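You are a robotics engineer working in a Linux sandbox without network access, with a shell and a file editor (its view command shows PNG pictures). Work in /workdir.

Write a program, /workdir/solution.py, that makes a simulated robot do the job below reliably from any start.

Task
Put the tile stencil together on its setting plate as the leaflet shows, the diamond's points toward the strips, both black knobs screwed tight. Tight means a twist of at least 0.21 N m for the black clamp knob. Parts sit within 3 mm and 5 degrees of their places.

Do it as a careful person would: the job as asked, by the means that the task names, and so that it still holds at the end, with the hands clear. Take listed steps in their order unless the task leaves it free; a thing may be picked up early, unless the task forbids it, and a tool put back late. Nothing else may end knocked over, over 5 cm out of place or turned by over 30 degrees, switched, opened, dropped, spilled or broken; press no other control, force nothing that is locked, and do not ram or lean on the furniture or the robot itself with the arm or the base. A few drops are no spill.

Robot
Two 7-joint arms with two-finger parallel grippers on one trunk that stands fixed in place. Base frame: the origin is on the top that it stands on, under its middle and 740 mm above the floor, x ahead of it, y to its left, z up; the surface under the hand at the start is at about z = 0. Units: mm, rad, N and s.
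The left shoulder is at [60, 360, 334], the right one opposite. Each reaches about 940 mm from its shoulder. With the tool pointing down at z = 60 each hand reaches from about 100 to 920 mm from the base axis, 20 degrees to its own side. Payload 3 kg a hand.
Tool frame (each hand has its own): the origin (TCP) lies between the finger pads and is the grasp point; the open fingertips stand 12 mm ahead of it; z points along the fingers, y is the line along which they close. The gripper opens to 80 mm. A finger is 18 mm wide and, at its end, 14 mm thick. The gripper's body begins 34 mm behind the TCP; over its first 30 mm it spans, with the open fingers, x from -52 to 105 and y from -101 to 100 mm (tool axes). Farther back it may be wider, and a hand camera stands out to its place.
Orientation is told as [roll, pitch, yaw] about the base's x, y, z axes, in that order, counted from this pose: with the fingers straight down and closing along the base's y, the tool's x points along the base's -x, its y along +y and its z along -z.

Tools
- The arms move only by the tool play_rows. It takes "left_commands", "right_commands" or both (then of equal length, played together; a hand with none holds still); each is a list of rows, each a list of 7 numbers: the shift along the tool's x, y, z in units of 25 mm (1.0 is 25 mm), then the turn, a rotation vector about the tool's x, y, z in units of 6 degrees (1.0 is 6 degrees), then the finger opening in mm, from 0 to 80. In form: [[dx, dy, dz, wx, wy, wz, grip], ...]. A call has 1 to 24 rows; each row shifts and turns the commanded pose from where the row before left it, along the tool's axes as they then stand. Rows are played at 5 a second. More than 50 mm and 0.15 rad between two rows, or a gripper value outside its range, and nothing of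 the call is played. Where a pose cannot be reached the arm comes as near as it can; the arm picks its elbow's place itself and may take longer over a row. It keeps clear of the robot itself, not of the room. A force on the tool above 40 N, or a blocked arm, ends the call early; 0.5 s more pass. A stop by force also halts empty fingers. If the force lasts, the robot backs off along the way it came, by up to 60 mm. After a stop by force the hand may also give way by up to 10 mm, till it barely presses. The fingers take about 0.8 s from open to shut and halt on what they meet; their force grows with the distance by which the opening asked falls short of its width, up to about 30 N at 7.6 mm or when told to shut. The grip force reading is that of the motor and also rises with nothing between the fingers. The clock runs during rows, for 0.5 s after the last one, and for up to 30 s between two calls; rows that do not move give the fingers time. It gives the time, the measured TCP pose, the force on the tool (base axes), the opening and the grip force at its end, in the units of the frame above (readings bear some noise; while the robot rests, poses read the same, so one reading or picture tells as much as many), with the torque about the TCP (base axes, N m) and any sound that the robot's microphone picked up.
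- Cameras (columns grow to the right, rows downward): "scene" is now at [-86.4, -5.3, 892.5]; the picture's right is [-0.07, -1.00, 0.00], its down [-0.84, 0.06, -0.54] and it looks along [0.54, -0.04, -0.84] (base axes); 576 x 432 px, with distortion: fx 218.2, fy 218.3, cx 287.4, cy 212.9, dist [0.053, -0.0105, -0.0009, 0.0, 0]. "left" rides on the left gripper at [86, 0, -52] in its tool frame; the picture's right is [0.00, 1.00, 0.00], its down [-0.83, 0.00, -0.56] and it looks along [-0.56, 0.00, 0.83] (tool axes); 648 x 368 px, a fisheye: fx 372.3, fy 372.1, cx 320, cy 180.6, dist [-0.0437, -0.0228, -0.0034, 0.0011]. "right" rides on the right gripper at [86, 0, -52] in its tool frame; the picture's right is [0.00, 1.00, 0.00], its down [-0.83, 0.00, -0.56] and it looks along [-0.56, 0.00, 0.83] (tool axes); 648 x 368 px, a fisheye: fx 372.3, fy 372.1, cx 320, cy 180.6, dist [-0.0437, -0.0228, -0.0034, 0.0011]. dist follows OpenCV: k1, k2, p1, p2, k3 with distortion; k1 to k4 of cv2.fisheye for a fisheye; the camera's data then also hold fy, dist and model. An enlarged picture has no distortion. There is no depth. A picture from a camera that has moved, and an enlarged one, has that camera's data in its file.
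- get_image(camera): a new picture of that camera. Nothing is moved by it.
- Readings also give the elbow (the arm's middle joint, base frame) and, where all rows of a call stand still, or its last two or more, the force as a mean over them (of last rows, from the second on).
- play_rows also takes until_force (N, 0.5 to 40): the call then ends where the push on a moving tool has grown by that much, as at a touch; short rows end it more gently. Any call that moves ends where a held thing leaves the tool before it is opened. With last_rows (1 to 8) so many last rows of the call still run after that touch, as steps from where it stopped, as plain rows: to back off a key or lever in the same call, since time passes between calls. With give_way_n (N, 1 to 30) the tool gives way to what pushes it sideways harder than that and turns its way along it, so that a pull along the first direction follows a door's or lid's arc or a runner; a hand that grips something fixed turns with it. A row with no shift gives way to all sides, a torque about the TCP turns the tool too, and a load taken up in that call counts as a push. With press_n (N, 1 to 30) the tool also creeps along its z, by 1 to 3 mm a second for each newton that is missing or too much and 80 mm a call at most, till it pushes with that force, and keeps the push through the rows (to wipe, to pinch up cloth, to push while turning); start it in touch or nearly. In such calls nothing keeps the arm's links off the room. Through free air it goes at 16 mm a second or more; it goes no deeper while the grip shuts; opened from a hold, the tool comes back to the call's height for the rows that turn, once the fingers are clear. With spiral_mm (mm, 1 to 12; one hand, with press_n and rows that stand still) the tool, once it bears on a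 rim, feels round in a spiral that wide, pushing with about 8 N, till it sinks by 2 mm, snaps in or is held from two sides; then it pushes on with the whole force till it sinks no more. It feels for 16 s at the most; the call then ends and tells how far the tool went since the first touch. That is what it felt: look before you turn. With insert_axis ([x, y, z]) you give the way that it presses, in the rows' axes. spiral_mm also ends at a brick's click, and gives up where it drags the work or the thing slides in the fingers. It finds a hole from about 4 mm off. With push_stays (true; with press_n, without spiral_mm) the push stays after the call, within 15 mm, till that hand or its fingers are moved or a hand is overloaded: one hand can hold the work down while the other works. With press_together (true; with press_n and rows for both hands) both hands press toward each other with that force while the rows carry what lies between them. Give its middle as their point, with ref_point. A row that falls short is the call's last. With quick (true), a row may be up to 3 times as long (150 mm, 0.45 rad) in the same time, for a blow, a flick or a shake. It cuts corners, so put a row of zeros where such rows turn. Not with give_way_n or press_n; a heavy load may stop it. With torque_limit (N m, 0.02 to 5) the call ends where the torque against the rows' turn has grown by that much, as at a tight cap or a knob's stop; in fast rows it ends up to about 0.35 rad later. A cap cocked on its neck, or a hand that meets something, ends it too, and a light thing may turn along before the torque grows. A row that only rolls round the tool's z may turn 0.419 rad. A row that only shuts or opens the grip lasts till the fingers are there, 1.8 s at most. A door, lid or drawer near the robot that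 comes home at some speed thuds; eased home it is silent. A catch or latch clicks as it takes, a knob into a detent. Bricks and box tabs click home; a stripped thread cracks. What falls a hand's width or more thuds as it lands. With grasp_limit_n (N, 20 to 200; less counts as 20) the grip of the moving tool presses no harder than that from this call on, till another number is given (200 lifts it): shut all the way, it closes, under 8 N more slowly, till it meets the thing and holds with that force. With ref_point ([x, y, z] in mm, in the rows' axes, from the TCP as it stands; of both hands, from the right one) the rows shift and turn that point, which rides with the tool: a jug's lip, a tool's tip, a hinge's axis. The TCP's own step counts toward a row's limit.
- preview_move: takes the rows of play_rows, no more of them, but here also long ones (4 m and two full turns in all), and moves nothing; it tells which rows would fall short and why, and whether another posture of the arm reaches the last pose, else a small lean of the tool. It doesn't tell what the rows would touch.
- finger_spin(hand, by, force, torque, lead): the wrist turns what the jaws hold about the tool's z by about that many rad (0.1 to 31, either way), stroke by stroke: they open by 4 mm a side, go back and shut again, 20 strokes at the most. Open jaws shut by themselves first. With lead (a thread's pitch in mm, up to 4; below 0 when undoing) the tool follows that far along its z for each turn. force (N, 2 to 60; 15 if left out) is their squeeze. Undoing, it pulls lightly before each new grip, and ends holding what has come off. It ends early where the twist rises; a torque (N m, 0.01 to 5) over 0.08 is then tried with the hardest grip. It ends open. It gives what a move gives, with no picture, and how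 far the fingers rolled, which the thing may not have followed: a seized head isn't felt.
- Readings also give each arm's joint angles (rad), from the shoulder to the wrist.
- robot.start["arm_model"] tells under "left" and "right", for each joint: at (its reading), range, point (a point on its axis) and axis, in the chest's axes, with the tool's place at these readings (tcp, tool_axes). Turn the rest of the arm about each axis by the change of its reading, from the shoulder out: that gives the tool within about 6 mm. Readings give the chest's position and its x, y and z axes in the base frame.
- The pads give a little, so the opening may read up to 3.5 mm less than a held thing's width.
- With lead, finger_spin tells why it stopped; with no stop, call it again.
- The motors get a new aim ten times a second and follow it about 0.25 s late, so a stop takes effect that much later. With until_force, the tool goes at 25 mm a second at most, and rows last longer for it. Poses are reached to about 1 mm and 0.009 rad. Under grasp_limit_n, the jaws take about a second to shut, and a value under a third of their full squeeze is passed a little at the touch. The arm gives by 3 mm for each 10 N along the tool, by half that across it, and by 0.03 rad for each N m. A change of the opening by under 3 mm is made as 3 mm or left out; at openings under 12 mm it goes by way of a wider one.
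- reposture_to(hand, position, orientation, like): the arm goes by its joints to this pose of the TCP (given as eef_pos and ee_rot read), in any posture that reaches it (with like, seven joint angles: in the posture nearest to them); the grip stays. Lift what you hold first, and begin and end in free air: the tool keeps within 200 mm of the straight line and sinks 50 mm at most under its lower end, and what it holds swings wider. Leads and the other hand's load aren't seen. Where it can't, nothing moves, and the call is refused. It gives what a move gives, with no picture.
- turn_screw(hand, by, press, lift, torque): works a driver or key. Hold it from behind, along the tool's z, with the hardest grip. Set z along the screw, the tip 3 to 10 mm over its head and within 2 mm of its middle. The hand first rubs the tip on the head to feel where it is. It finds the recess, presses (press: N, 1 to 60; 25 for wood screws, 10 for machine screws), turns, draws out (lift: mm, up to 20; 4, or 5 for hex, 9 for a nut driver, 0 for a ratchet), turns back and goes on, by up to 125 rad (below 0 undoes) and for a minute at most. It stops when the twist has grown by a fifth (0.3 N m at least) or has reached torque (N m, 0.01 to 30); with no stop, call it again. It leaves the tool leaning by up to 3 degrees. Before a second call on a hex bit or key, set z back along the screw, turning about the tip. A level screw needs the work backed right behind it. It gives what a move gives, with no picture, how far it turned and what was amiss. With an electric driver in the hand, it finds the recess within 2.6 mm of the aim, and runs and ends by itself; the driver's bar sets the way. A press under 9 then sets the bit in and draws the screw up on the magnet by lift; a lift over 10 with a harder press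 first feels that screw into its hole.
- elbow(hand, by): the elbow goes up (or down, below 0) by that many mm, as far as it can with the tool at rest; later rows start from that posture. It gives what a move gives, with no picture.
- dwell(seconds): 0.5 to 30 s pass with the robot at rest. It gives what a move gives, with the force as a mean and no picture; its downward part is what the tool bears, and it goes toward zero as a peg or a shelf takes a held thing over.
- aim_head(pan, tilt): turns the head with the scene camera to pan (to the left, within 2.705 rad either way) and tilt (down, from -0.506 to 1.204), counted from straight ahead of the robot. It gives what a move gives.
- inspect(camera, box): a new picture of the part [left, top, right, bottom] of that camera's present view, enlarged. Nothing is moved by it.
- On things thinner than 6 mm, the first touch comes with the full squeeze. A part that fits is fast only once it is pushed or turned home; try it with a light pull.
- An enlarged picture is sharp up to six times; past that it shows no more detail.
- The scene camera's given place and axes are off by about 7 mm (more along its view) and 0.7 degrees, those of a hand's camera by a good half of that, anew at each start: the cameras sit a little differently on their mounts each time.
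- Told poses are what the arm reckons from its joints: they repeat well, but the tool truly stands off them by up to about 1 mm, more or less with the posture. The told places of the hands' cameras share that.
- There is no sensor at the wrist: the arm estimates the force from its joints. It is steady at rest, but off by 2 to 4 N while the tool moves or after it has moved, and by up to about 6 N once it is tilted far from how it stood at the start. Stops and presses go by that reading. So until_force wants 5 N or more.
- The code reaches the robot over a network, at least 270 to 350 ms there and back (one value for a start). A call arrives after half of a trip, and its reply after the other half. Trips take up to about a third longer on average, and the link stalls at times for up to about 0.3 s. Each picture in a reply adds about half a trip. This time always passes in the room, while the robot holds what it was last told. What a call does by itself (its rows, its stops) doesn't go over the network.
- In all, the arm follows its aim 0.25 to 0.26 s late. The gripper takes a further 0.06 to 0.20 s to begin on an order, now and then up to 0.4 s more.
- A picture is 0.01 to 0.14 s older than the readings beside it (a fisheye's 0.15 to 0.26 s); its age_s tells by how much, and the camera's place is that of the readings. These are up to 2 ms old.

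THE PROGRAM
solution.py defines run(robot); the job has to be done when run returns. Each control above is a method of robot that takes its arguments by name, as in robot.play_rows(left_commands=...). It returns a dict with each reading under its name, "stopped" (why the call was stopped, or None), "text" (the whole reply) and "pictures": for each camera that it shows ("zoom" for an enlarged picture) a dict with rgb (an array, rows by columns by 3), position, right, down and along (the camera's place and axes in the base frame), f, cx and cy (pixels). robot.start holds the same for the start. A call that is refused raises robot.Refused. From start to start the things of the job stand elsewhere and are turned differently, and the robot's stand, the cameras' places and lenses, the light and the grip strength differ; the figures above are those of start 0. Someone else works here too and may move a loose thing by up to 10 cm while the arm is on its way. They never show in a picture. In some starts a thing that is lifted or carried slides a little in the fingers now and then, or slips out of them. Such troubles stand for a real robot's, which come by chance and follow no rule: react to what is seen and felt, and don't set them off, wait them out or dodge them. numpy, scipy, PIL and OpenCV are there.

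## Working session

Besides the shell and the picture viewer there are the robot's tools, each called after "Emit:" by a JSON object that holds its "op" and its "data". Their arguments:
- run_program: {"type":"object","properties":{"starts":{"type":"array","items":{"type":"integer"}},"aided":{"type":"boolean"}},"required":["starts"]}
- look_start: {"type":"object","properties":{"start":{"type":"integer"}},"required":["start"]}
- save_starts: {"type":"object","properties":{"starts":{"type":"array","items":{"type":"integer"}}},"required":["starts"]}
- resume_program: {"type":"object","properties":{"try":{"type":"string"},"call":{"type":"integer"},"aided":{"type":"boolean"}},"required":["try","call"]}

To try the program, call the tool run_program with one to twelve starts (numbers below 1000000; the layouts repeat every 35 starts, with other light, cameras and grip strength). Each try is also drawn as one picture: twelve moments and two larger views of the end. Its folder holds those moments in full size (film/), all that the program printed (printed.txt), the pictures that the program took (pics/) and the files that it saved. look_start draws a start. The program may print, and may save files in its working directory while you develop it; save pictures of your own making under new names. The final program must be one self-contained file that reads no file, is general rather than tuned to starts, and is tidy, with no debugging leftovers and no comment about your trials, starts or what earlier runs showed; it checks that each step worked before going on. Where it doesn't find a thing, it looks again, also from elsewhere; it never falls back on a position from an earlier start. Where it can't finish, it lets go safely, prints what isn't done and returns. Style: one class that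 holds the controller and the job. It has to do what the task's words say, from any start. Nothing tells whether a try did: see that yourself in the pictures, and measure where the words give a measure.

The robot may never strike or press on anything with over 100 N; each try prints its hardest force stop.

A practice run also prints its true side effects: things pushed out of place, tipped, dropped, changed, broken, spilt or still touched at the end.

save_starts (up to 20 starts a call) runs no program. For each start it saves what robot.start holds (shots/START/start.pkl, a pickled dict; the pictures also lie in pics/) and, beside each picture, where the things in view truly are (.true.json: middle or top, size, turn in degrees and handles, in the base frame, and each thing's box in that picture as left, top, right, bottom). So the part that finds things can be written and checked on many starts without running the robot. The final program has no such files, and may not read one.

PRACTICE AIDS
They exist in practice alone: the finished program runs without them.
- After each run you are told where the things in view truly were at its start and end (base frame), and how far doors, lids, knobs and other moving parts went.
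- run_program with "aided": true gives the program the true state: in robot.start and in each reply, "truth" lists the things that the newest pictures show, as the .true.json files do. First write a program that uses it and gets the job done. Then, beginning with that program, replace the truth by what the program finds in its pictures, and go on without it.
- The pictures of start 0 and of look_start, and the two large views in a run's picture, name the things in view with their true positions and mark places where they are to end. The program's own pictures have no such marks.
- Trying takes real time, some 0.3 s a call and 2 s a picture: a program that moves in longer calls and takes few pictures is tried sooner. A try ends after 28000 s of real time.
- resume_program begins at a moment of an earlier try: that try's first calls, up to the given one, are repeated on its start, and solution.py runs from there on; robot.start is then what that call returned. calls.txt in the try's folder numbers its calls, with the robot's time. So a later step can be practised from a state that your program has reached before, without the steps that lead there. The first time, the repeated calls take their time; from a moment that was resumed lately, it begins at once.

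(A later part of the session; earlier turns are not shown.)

```bash
cd /workdir; cat prov.json; wc -l src/*.py; cat src/50_hand.py src/60_ctrl.py
```

```text
{"frame":0.35,"brass strip":0.3,"copper strip":0.3,"ring":0.25,"diamond":0.4,"handle":0.4,"knob":0.3,"rows":[5,42]}
  178 src/10_geom.py
   74 src/20_models.py
  148 src/30_vision.py
  178 src/40_find.py
  247 src/50_hand.py
  393 src/60_ctrl.py
  130 src/70_plan.py
  390 src/80_job.py
 1738 total


# ---------------------------------------------------------------- the robot

HANDS = ('left', 'right')
CAMERA = pose((86.4, 0, -52), Rotation.from_matrix([[0, -0.827, -0.562], [1, 0, 0], [0, -0.562, 0.827]]).as_matrix())
PARKED = np.array([-2.3, -0.2, 0, 1.0, 0, 1.8, 0])
READY = np.array([0.2, -0.45, 0, 2.4, 0, 1.19, 0.2])
HAND_BODY = [((-21, 21), (-101, 101), (-110, -34)), ((-52, -21), (-17, 17), (-82, -44)),
             ((70, 92), (-15, 15), (-82, -47)), ((30, 106), (-15, 15), (-95, -60)),
             ((-46, 46), (-46, 46), (-230, -100))]
CUBE = np.array(list(itertools.product((0, 1), repeat=3)))


def finger_boxes(opening):
    boxes = []
    for side in (-1, 1):
        for half, inner, outer, zs in ((9, 0, 14, (-6, 12)), (10, 4, 21, (-15, -6)), (10.5, 10, 26, (-34, -15))):
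            boxes.append(((-half, half), sorted(side * (opening / 2 + np.array([inner, outer]))), zs))
    return boxes


def hand_boxes(opening):
    return np.array(HAND_BODY + finger_boxes(opening), float)


def box_corners(boxes):
    return (boxes[:, None, :, 0] + CUBE * (boxes[:, None, :, 1] - boxes[:, None, :, 0])).reshape(-1, 3)


def finger_triangles(tool, opening):
    faces = np.array([face for box in finger_boxes(opening) for face in block(*box)])
    return apply(tool, np.r_[faces[:, :3], faces[:, [0, 2, 3]]])


def box_distance(points, boxes):
    """From the nearest of the points to the nearest of the boxes; below zero inside."""
    middle, half = (np.float32(side).T[..., None] for side in (boxes.mean(2), np.ptp(boxes, axis=2) / 2))
    beyond = np.abs(np.ascontiguousarray(points.T, np.float32)[:, None] - middle) - half
    deepest = beyond.max(0).min()
    return deepest if deepest < 0 else np.sqrt((np.maximum(beyond, 0) ** 2).sum(0).min())


def tool_at(place, yaw=0.0, lean=0.0):
    """A tool pose that points down; a lean above zero lifts the camera's side."""
    return pose(place, turn(Z * yaw) @ turn(Y * lean) @ TOOL_DOWN)


def aimed(arm, spot, yaw, lean, distance):
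    """The tool pose whose camera looks at a spot. Its yaw counts from the arm's heading."""
    heading = np.angle(complex(*(spot[:2] - arm.points[0, :2])))
    tool = tool_at((0, 0, 0), heading + yaw * arm.axes[0, 2], lean)
    tool[:3, 3] = spot - apply(tool @ CAMERA, Z * distance)
    return tool


def most_varied(tools, count):
    """A few of the poses that differ as much as possible, in their given order."""
    chosen = []
    for _ in tools[:count]:
        gaps = [min((np.dot(apart(tool, tools[i]), (0.005, 1)) for i in chosen), default=0) for tool in tools]
        chosen.append(np.argmax(gaps))
    return [tools[i] for i in sorted(chosen)]


def backed(tool, distance):
    return tool @ pose(-Z * distance)


def stops_along(start, path, stride, swing=0.14):
    """The poses of a path from its start on, with more of them put in to keep the steps short."""
    stops = [start]
    for goal in path:
        distance, angle = apart(start, goal)
        count = int(max(1, np.ceil(distance / stride), np.ceil(angle / swing)))
        stops += [blend(start, goal, (i + 1) / count) for i in range(count)]
        start = goal
    return stops


def rows_through(stops, grip):
    steps = [inv(a) @ b for a, b in zip(stops, stops[1:])]
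    return [[*(step[:3, 3] / 25).tolist(), *(turn_of(step) / np.radians(6)).tolist(), float(grip)] for step in steps]


def forward(arm, joints):
    """The tool's pose, the joints' axes and a point on each axis."""
    chain, axes, points = np.eye(4), [], []
    for axis, point, angle in zip(arm.axes, arm.points, joints - arm.zero):
        axes.append(chain[:3, :3] @ axis)
        points.append(chain[:3, :3] @ point + chain[:3, 3])
        rotation = turn(axis * angle)
        chain = chain @ pose(point - rotation @ point, rotation)
    return chain @ arm.tool, np.array(axes), np.array(points)


def solve(arm, goal, joints):
    """Joint angles near the given ones that reach a pose with the elbow up, or None."""
    low, high = arm.limits.T + np.array([[1], [-1]]) * (0.1, 0.1, 0.1, 0.025, 0.1, 0.06, 0.12)
    for attempt in range(25):
        tool, axes, points = forward(arm, joints)
        miss = np.r_[(goal[:3, 3] - tool[:3, 3]) / 300, cv2.Rodrigues(goal[:3, :3] @ tool[:3, :3].T)[0].ravel()]
        if attempt > 1 and np.abs(miss).max() < 2e-3:
            return joints
        jacobian = np.r_[np.cross(axes, tool[:3, 3] - points).T / 300, axes.T]
        drift = -joints * (0, 0, 0.4, 0, 0, 0, 0) * (attempt < 5)
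        step = drift + jacobian.T @ np.linalg.solve(jacobian @ jacobian.T + 5e-4 * np.eye(6), miss - jacobian @ drift)
        joints = np.clip(joints + step * min(1, 0.5 / (np.abs(step).max() + 1e-9)), low, high)
    return None


def posture(arm, goal):
    """Joint angles that reach a pose, found without regard to where the arm is now, or None."""
    heading = np.angle(complex(*(goal[:2, 3] - 200 * goal[:2, 2] - arm.points[0, :2])))
    seed = np.array([heading * arm.axes[0, 2], 0.2, 0, 2.1, 0, 0.85, 0])
    tool, axes, _ = forward(arm, seed)
    change = tool[:3, :3].T @ goal[:3, :3]
    roll = np.arctan2(change[1, 0] - change[0, 1], change[0, 0] + change[1, 1]) * np.sign(axes[6] @ tool[:3, 2])
    middle = arm.limits[6].mean()
    seed[6] = (roll - middle + np.pi) % (2 * np.pi) - np.pi + middle
    return solve(arm, goal, np.clip(seed, *arm.limits.T))


# ---------------------------------------------------------------- how the parts are held and where they go

def seats(xy, z, yaws):
    return [[flat(x, y, z, yaw) for yaw in np.radians(yaws)] for x, y in xy]


TABLE = (380, 50, 0), (310, 570)   # the middle and the half-size of the part of the table that is searched
STRADDLE = 18.0                    # the fingers open this much wider than a part
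RUN_UP = 45.0                      # the hand comes this far along its own axis to a grasp
FINGERTIP = 12.0
EMPTY = 1.2                        # shut fingers that read less than this hold nothing
STEEP = 2.2                        # the least angle between the tool's z and the vertical at a grasp
TWIST = 0.35                       # N m on a knob, well over the 0.21 that counts as tight
ROUND = range(0, 360, 15)
FRAME_HOLDS = [((0, y, 16), (0, 0, 0), 0) for y in (-73, 73)]
STRIP_HOLDS = [((0, 0, 14), (-4, 0, 7.5), 0), ((50, 0, 18.5), (0, 0, 7.5), 1.5), ((-50, 0, 18.5), (0, 0, 7.5), 1.5)]
RING_HOLDS = [((0, 0, 17.5), (0, 0, 7.5), 0), ((0, 0, 11), (0, 0, 3), 2)]
DIAMOND_HOLDS = RING_HOLDS + [((0, 0, 13), (0, 0, 16), 3), ((0, 0, 16), (-12, 0, 12), 4), ((0, 0, 16), (12, 0, 12), 4)]
KNOB_HOLDS = [((0, 0, 13.5), (0, 0, 6), 0), ((0, 0, 15), (0, 0, 8.5), 1), ((0, 0, 10.5), (0, 0, 7), 1.5),
              ((0, 0, 12), (5, 0, 8), 2), ((0, 0, 12), (-5, 0, 8), 2)]
CELL_RESTS = {0: 0, 15: 1, 30: 2.5, 90: 8}

# The leaflet's steps, in order.
# width: across the pads. yaws: the turns of the hand, in degrees, in which the part can be held.
# holds: a point of the part, the point between the pads that goes there, and a cost.
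# rests: the tilts, in degrees, at which it may be put down, and their costs.
# seats: for each part of the kind, its equivalent poses on the plate or in the frame.
# entry: its height over the seat at the first touch. release: the greatest height at which it may be let go.
# slack: how far short of the height of release it may stop when it has found its seat.
PARTS = {
    'frame': Record(width=4, yaws=(0, 180), holds=FRAME_HOLDS, rests={0: 0},
                    seats=seats([(0, 0)], PLATE_TOP, range(0, 360, 90)), entry=8, release=0, slack=4.5),
    'brass strip': Record(width=3, yaws=(0, 180), holds=STRIP_HOLDS, rests={0: 0},
                          seats=seats([(0, STRIP_AT), (0, -STRIP_AT)], 0, (0, 180)), entry=HEIGHT, release=7, slack=5),
    'copper strip': Record(width=3, yaws=(0, 180), holds=STRIP_HOLDS, rests={0: 0},
                           seats=seats([(STRIP_AT, 0), (-STRIP_AT, 0)], 0, (90, 270)), entry=HEIGHT, release=4, slack=4),
    'ring': Record(width=44, yaws=ROUND, holds=RING_HOLDS, rests=CELL_RESTS,
                   seats=seats(itertools.product((CELL_AT, -CELL_AT), repeat=2), 0, ROUND),
                   entry=HEIGHT, release=17, slack=3),
    'diamond': Record(width=31, yaws=range(0, 360, 90), holds=DIAMOND_HOLDS, rests=CELL_RESTS,
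                      seats=seats([(0, 0)], 0, range(45, 360, 90)), entry=HEIGHT, release=17, slack=3),
    'handle': Record(width=28, yaws=range(0, 360, 30), holds=[((0, 0, 35), (0, 0, 3), 0)], rests={0: 0, 15: 1, 90: 8},
                     seats=seats([(0, 0)], HEIGHT, (0, 180)), entry=STUD_TOP - HEIGHT, release=0, slack=6),
    'knob': Record(width=27.5, yaws=ROUND, holds=KNOB_HOLDS, rests={0: 0, 15: 1, 90: 8, 105: 9, 180: 16},
                   seats=seats([(STUD_AT, 0), (-STUD_AT, 0)], HEIGHT + BAR, ROUND),
                   entry=STUD_TOP - HEIGHT - BAR, release=0, slack=10)}


def proper_grasps(thing):
    """The ways to hold a part by the faces meant for it: the tool's pose in the part's axes, and a cost."""
    part = PARTS[thing.kind]
    leans = np.arange(-172.5, 181, 7.5) if len(part.rests) > 1 else np.arange(-45, 46, 7.5)
    for (spot, pad, cost), yaw, lean in itertools.product(part.holds, np.radians(part.yaws), leans):
        cost += min(abs(lean), 45) / 30 + 2 * (lean % 15 > 0) + (abs(np.cos(yaw)) if thing.kind == 'handle' else 0)
        yield tool_at(spot, yaw, np.radians(lean)) @ pose(-np.array(pad)), cost


def makeshift_grasps(thing):
    """Other ways to pick a part up: a strip by pinching it low down, a small part however it lies."""
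    if 'strip' in thing.kind:
        foot = centre_of(thing) - Z * (np.abs(thing.pose[2, 1:3]) @ (1.5, HEIGHT / 2))
        leans = np.arange(-0.75, 0.8, 0.125)
        for x, rise, yaw, lean in itertools.product(np.linspace(-66, 66, 13), (1.2, -2, 4), (0, np.pi), leans):
            corner = tool_at(foot + x * thing.pose[:3, 0] + Z * rise, yaw_of(thing.pose) + yaw, lean)
            cost = abs(lean) * (8 + abs(x) / 4) + abs(abs(x) - 50) / 8 + 2 * (x * np.cos(yaw) > 0) + 2 * rise
            if foot[2] + rise < centre_of(thing)[2] + 0.5:
                yield inv(thing.pose) @ corner @ pose((9 * np.sign(lean), 0, -FINGERTIP)), cost
    elif thing.model.radius < 30:
        leans = np.radians((0, 15, 25, 32, 38, 45, 51))
        for rise, aside, yaw, lean in itertools.product((2, 5, 8), (0, -6, 6), np.radians(ROUND), {*leans, *-leans}):
            tool = tool_at(centre_of(thing) + Z * rise, yaw, lean) @ pose((aside, 0, -8))
            yield inv(thing.pose) @ tool, rise / 3 + abs(aside) / 2


def width_in(kind, grasp):
    """The width of a part between the pads."""
    if kind in ('frame', 'handle'):
        return PARTS[kind].width
    return np.ptp(MODELS[kind].corners @ grasp[:3, 1])


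def by_edges(kind, grasp):
    return 'strip' in kind and abs(grasp[1, 1]) < 0.99


def can_seat(kind, grasp):
    """A knob has to lie on the tool's axis to be turned. The end of a strip has to be in the camera's sight."""
    if kind == 'knob':
        return grasp[2, 2] < -0.998 and norm(grasp[:2, 3]) < 1.8
    if 'strip' in kind:
        return abs(grasp[0, 3]) < 18 and not by_edges(kind, grasp)
    return abs(grasp[2, 1]) < 0.15 and width_in(kind, grasp) < PARTS[kind].width + 4


def lookouts(arm, thing, tool=None):
    """Poses from which a hand sees a part, first those near the tool's pose. A strip has to be seen from its side."""
    centre, upright_strip = centre_of(thing), 'strip' in thing.kind and tilt_of(thing.pose) < 0.5
    poses = []
    if tool is not None and upright_strip:
        poses = [tool @ pose(apply(inv(tool), centre) - (-35, side, 125)) for side in (70, -70)]
    elif tool is not None:
        poses = [backed(tool, 75)]
    for lean, yaw in itertools.product((0, -0.3, 0.5), (0, 0.8, -0.8, 1.6, -1.6, -2.4, 3.1)):
        poses.append(aimed(arm, centre, yaw, lean, 170 + thing.model.radius / 2))
    for lookout in poses:
        sight = unit(apply(inv(thing.pose) @ lookout, CAMERA[:3, 3]) - thing.model.centre)
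        if not upright_strip or abs(sight[1]) > 0.3:
            yield lookout


def canonical(kind, place):
    """Of the poses that look alike, the one that is nearest to upright and has a level y axis."""
    if kind in ('ring', 'diamond') and place[2, 2] < 0:
        place = place @ pose(Z * HEIGHT, turn(X * np.pi))
    if kind in ('ring', 'knob'):
        place = place @ flat(0, 0, 0, np.arctan2(place[2, 1], place[2, 0]))
    if 'strip' in kind and tilt_of(place) < 0.3:
        place = place @ pose(rotation=turn(-X * np.arcsin(place[2, 1])))
    return place


def corner_misses(model, place, home):
    """How far the corners of a part stand from where they are at home, in the axes of home."""
    return apply(inv(home) @ place, model.corners) - model.corners


class Setback(Exception):
    """A step went wrong in a way that a fresh look and another try may mend."""


class StencilJob:
    """Controls the arms and cameras, and does the job."""

    def __init__(self, robot):
        self.robot = robot
        self.state = robot.start
        self.arms = {}
        for hand in HANDS:
            model, chest = robot.start['arm_model'][hand], np.array(robot.start['chest position'])
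            self.arms[hand] = Record(
                axes=unit(np.array(model['axis'])), points=model['point'] + chest, zero=np.array(model['at']),
                limits=np.array(model['range']), tool=pose(model['tcp'] + chest, np.array(model['tool_axes']).T),
                at=self.told_pose(hand), grip=80.0, parked=False, mount=np.eye(4), load=None, hold=None, first_hold=None)
        self.things = []
        self.tried = []
        self.fallen = None
        self.scene_fix = np.eye(4)

    # ------------------------------------------------------------ the world as it is known

    def thing(self, kind):
        return next((t for t in self.things if t.kind == kind), None)

    def base_for(self, kind):
        return self.thing('plate' if kind == 'frame' else 'frame')

    def loose(self, kind):
        return [t for t in self.resting() if t.kind == kind and t.seat is None]

    def on_plate(self, thing):
        return np.abs(apply(inv(self.thing('plate').pose), centre_of(thing))[:2]).max() < 105

    def open_seats(self, kind):
        return [seat for seat in PARTS[kind].seats if not any(t.seat is seat for t in self.things)]

    def forget(self, thing):
        self.things = [t for t in self.things if t is not thing]

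    def resting(self, *apart_from):
        """The things that are in no hand."""
        excluded = [*apart_from, *(arm.load for arm in self.arms.values())]
        return [t for t in self.things if not any(t is other for other in excluded)]
< truncated lines 307-372 >
        if not self.play(hand, path, **options):
            raise Setback(f"the {hand} arm did not get through: {self.state['stopped']}")

    def feel(self, hand, goal, force=8.0):
        """Moves slowly and stops at a touch; returns how far short of the goal the tool is then."""
        self.play(hand, [goal], stride=4.0, until_force=force)
        return apart(self.told_pose(hand), goal)[0]

    def set_grip(self, hand, opening):
        self.arms[hand].grip = opening
        self.play(hand, [], rest=3)
        return self.state[hand + '_opening']

    def in_reach(self, hand, path):
        stops = [self.arms[hand].at, *thinned(np.array(path[:-3] or path[:1]), 20), *path[-3:]]
        reply = self.robot.preview_move(**{hand + '_commands': rows_through(stops, self.arms[hand].grip)})
        return not any('short' in key for key in reply)

    def reposture(self, hand, joints):
        goal = forward(self.arms[hand], joints)[0]
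        angles = Rotation.from_matrix(goal[:3, :3] @ TOOL_DOWN).as_euler('xyz')
        for _ in range(3):
            self.state = self.robot.reposture_to(hand=hand, position=goal[:3, 3].tolist(),
                                                 orientation=angles.tolist(), like=joints.tolist())
            self.arms[hand].at = self.told_pose(hand)
            if not self.state['stopped']:
                return
        raise Setback(f"the {hand} arm did not get through: {self.state['stopped']}")

    def route(self, hand, goal):
        """A path to the goal that takes the hand and its load over everything, or None."""
        arm, things = self.arms[hand], self.resting()

        def is_free(tool):
            if min(self.gaps(tool, arm.grip, things)) < 14:
                return False
            return not arm.load or self.load_gap(arm.load.model, tool @ arm.hold, things) > 12

        for height in (0, 70, 90, 110, 140, 180, 240, 320):
            ends = [raised(tool, max(0, height - tool[2, 3])) for tool in (arm.at, goal)]
            if not all(map(is_free, ends)):
                continue
            first, last = solve(arm, ends[0], self.joints(hand)), posture(arm, ends[1])
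            if first is None or last is None:
                continue
            arc = [forward(arm, joints)[0] for joints in np.linspace(first, last, 25)]
            count = int(np.ceil(sum(np.max(np.divide(apart(a, b), (36, 0.125))) for a, b in zip(arc, arc[1:]))))
            path = [forward(arm, joints)[0] for joints in np.linspace(first, last, count + 1)[1:-1]]
            levels = np.linspace(ends[0][2, 3], ends[1][2, 3], count + 1)[1:-1]
            path = [raised(tool, level - tool[2, 3]) for tool, level in zip(path, levels)]
            if all(is_free(tool) and self.trunk_gap(tool) > 0 for tool in path):
                return ends[:int(height > arm.at[2, 3])] + path + ends[1:1 + int(height > goal[2, 3])] + [goal]
        return None

    def travel(self, hand, goal, onward=()):
        """Takes the tool to a goal from which it can go onward; tells whether there was a way."""
        if self.trunk_gap(goal) < 0 or posture(self.arms[hand], goal) is None:
            return False
        self.wake(hand)
        path = self.route(hand, goal)
        if path is None or not self.in_reach(hand, path + list(onward)):
            return False
        self.move(hand, path, rest=2)
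        if abs(np.prod(np.sin(self.joints(hand)[1:3]))) > 0.3:
            self.state = self.robot.elbow(hand=hand, by=200)
        return True

    def park(self, hand):
        """Swings an arm out of the way and out of the scene camera's sight."""
        arm = self.arms[hand]
        if arm.parked:
            return
        self.move(hand, self.route(hand, forward(arm, READY)[0]) or [raised(arm.at, max(0, 330 - arm.at[2, 3]))])
        arm.parked = True
        self.reposture(hand, PARKED)

    def wake(self, hand):
        """Makes this the arm that works, with the other one parked."""
        for other in HANDS:
            if other != hand and not self.arms[other].load:
                self.park(other)
        if self.arms[hand].parked:
            self.reposture(hand, READY)
            self.arms[hand].parked = False

    # ------------------------------------------------------------ looking

    def look(self, hand):
        """A view from a hand's camera. Its told place is steadier than the tool's own reading."""
        arm = self.arms[hand]
        picture = self.robot.get_image(camera=hand)['pictures'][hand]
        told = camera_of(picture)
        tool = told @ inv(CAMERA)
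        view = make_view(picture, told @ arm.mount, [finger_triangles(tool, self.state[hand + '_opening'])])
        view.hand, view.tool = hand, tool
        arm.at = blend(arm.at, tool, 0.7)
        return view

    def settled(self, kind, place, eye, limit):
        """Slides a pose along the line of sight, by limit at most, until it rests on the ground."""
        ray = eye - apply(place, MODELS[kind].centre)
        shifts = np.outer(np.arange(-limit, limit, 0.25), ray / ray[2])
        heights = self.over_ground(apply(place, thinned(MODELS[kind].edge, 300)) + shifts[:, None])
        first = np.argmax(np.quantile(heights, 0.02, axis=1) > -0.1)
        return canonical(kind, pose(shifts[first] * (first > 0)) @ place)

    def scene_views(self):
        """The scene camera's whole picture, and a finer one of the table in front of the robot."""
        for hand in HANDS:
            self.park(hand)
        self.state = self.robot.aim_head(pan=0.03, tilt=1.08)
        picture = self.robot.get_image(camera='scene')['pictures']['scene']
        whole = make_view(picture, self.scene_fix @ camera_of(picture))
        tiles = []
        for y in (430, 60, -310):
            spots = project(whole, np.array([(x, y + dy, 0) for x in (70, 690) for dy in (-170, 170)]))
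            box = np.clip([spots.min(0), spots.max(0)], 0, whole.size).round().astype(int).ravel().tolist()
            tiles.append(self.robot.inspect(camera='scene', box=box)['pictures']['zoom'])
        return whole, make_view(stitched(tiles), whole.camera)

    def find_bench(self):
        """Finds the board, the plate and the leaflet, sets the cameras right by them, and finds the parts."""
        self.scene_fix = np.eye(4)
        whole, fine = self.scene_views()
        board = find('board', fine, [], *TABLE, floors=(0.0,))
        plate = find('plate', fine, [], *TABLE, floors=(BOARD_TOP,))
        if min(board.score, plate.score) < 0.4:
            raise Setback('the board and the setting plate were not found')
        seen = fit(MODELS['board'], board.pose, [fine], [], 3, (10, 10, 15, 0.03, 0.03, 0.05)).pose
        levelled = flat(*seen[:2, 3], 0, yaw_of(seen)) @ inv(seen)
        self.things = [new_thing('board', levelled @ seen)]
        self.things.append(new_thing('plate', self.settled('plate', levelled @ plate.pose, fine.eye, 30)))
        leaflet = find('leaflet', whole, [], (620, 50, 0), (200, 500), floors=(0.0,))
        if leaflet.score > 0.4:
            self.things.append(new_thing('leaflet', levelled @ leaflet.pose))
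        rough = self.thing('plate').pose
        for hand in HANDS:
            self.calibrate(hand)
        exact = self.thing('plate').pose
        if not alike(rough, exact, 30, 0.08):
            raise Setback('the setting plate has been moved')
        shift = flat(*exact[:2, 3], 0, yaw_of(exact)) @ inv(flat(*rough[:2, 3], 0, yaw_of(rough)))
        for thing in self.resting(self.thing('plate')):
            thing.pose = shift @ thing.pose
        self.scene_fix = shift @ levelled
        fine.camera = self.scene_fix @ fine.camera
        fine.eye = fine.camera[:3, 3]
        self.take_stock(fine)
        self.things += [new_thing('holder', t.pose) for t in self.things if 'strip' in t.kind and tilt_of(t.pose) < 0.5]

    def calibrate(self, hand):
        """Finds how a hand's camera sits on its mount, from several views of the plate."""
        arm, plate = self.arms[hand], self.thing('plate')
        tools = [aimed(arm, centre_of(plate), yaw, lean, distance) for yaw in np.arange(1.8, -2.5, -0.6)
                 for lean, distance in ((-0.5, 260), (-0.3, 290), (0, 220), (0.15, 190), (0.35, 240))]
        tools = [tool for tool in tools if self.tool_cost(hand, tool, arm.grip, self.things) < 2.5]
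        sights = []
        for tool in most_varied(tools, 7) + tools:
            if len(sights) < 7 and self.travel(hand, tool):
                view = self.look(hand)
                found = find('plate', view, [], centre_of(plate), 130, floors=(BOARD_TOP,))
                if found.score > 0.4:
                    seen = fit(plate.model, found.pose, [view], [], 1.5, (8, 8, 8, 0.03, 0.03, 0.03)).pose
                    quarters = np.round((yaw_of(plate.pose) - yaw_of(seen)) / (np.pi / 2))
                    sights.append((view.tool @ CAMERA, inv(view.camera) @ seen @ flat(0, 0, 0, quarters * np.pi / 2)))
        if len(sights) < 4:
            raise Setback(f'the {hand} camera did not see the setting plate')

        def misses(unknowns):
            mount, place = pose(unknowns[:3], turn(unknowns[3:6])), flat(*unknowns[6:8], BOARD_TOP, unknowns[8])
            return np.concatenate([offset(place, camera @ mount @ seen, Z * 6) * (1, 1, 1, 80, 80, 120)
                                   for camera, seen in sights] + [unknowns[:3] / 20])

        start = np.r_[np.zeros(6), plate.pose[:2, 3], yaw_of(plate.pose)]
        best = least_squares(misses, start, loss='soft_l1', f_scale=0.5, x_scale='jac').x
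        if np.abs(misses(best)).max() > 6:
            raise Setback(f'the views of the {hand} camera do not agree')
        arm.mount = pose(best[:3], turn(best[3:6]))
        plate.pose = flat(*best[6:8], BOARD_TOP, best[8])

    def shift_assembly(self, base, place):
        """Gives the plate or the frame a new pose, and moves the parts that it holds along with it."""
        change = place @ inv(base.pose)
        for thing in self.things:
            if thing is base or thing.seat:
                thing.pose = change @ thing.pose

    def refind_plate(self, view):
        """Looks whether the plate has been moved."""
        plate = self.thing('plate')
        found = find('plate', view, [], centre_of(plate), 150, (BOARD_TOP,))
        if found.score > 0.3:
            seen = self.settled('plate', found.pose, view.eye, 30)
            yaw = yaw_of(plate.pose) + (yaw_of(seen) - yaw_of(plate.pose) + np.pi / 4) % (np.pi / 2) - np.pi / 4
            place = flat(*seen[:2, 3], BOARD_TOP, yaw)
            if not alike(plate.pose, place, 5, 0.04):
                self.shift_assembly(plate, place)

    def take_stock(self, view):
        """Finds all loose parts afresh in a view of the whole table."""
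        self.things, self.fallen = [t for t in self.things if t.seat or t.kind not in PARTS], None
        for kind in sorted(PARTS, key=lambda kind: -MODELS[kind].radius):
            for _ in self.open_seats(kind):
                found = find(kind, view, self.things, *TABLE)
                if found.score < 0.4:
                    break
                self.things.append(new_thing(kind, self.settled(kind, found.pose, view.eye, 30)))

    def survey(self):
        view = self.scene_views()[1]
        self.refind_plate(view)
        self.take_stock(view)

    def sightings(self, thing, view, span):
        return matches(thing.kind, view, self.resting(thing), centre_of(thing), span, (6.0, 35.0), [thing.pose])

    def observe(self, thing, view):
        """Measures a part afresh if a view happens to show it well."""
        found = self.sightings(thing, view, 15)[0]
        if found.score > 0.5 and found.share > 0.3:
            thing.pose = self.settled(thing.kind, found.pose, view.eye, 2.5)

    def locate(self, thing, view):
        """Measures a loose part from close by, and from a second side too if it is seen badly or lies askew."""
        found = self.sightings(thing, view, 25)
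        if found[0].score < 0.55:
            found = self.sightings(thing, view, 130)
        best = found[0]
        if best.score > 0.25:
            thing.pose = best.pose
            afloat = self.over_ground(apply(thing.pose, thing.model.edge)).min() > 3
            if best.score < 0.55 or best.share < 0.3 or afloat:
                second = self.view_of(thing, unlike=view)
                places = [f.pose for f in found[:2] + self.sightings(thing, second, 60)[:2] if f.score]
                others = triangles_in(t for t in self.resting(thing) if t.kind != 'board')
                best = measure_twice(thing.model, places, [view, second], others)
        if best.score < 0.38:
            self.forget(thing)
            raise Setback(f'the {thing.kind} is not where it was')
        thing.pose = self.settled(thing.kind, best.pose, view.eye, 2.5)

    def hands_for(self, spot):
        """The hands, the one that is awake or else nearer to a spot first."""
        return sorted(HANDS, key=lambda hand: (self.arms[hand].parked, norm(self.arms[hand].points[0, :2] - spot[:2])))

    def view_of(self, thing, hand=None, tool=None, unlike=None):
        """A close view of a part, best by a hand that is to hold it at the given pose, or unlike an earlier view."""
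        centre = centre_of(thing)
        for hand in [hand] * bool(hand) + self.hands_for(centre):
            self.arms[hand].grip = 80.0
            for lookout in lookouts(self.arms[hand], thing, tool):
                sight = unit(apply(lookout, CAMERA[:3, 3]) - centre)
                if (unlike is None or sight @ unit(unlike.eye - centre) < 0.8) and self.travel(hand, lookout):
                    return self.look(hand)
        raise Setback(f'found no way to look at the {thing.kind}')

    def gaze(self, spot):
        """A wide view of a place from one of the hands' cameras, or None."""
        for hand in self.hands_for(spot):
            self.arms[hand].grip = 80.0
            for lean, yaw in itertools.product((0, -0.3), (0, 1.0, -1.0)):
                if self.travel(hand, aimed(self.arms[hand], spot, yaw, lean, 260)):
                    return self.look(hand)
        return None

    def search(self, kind):
        """Looks for a missing part with the scene camera, then with the hands from place to place."""
        self.survey()
        homes = [self.base_for(kind).pose @ seat[0] for seat in self.open_seats(kind)]
        spots = [(x, y, 0) for y in (50, 270, 490, -170, -390) for x in (350, 170, 530)]
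        for spot in [centre_of(self.thing('plate')), *np.array(spots)]:
            if self.loose(kind):
                return
            view = self.gaze(spot)
            found = view and find(kind, view, self.things, spot, 160, (6.0, 35.0), homes)
            if found and found.score > 0.38:
                self.things.append(new_thing(kind, self.settled(kind, found.pose, view.eye, 5)))
        if not self.loose(kind):
            raise Setback(f'found no {kind}')
```

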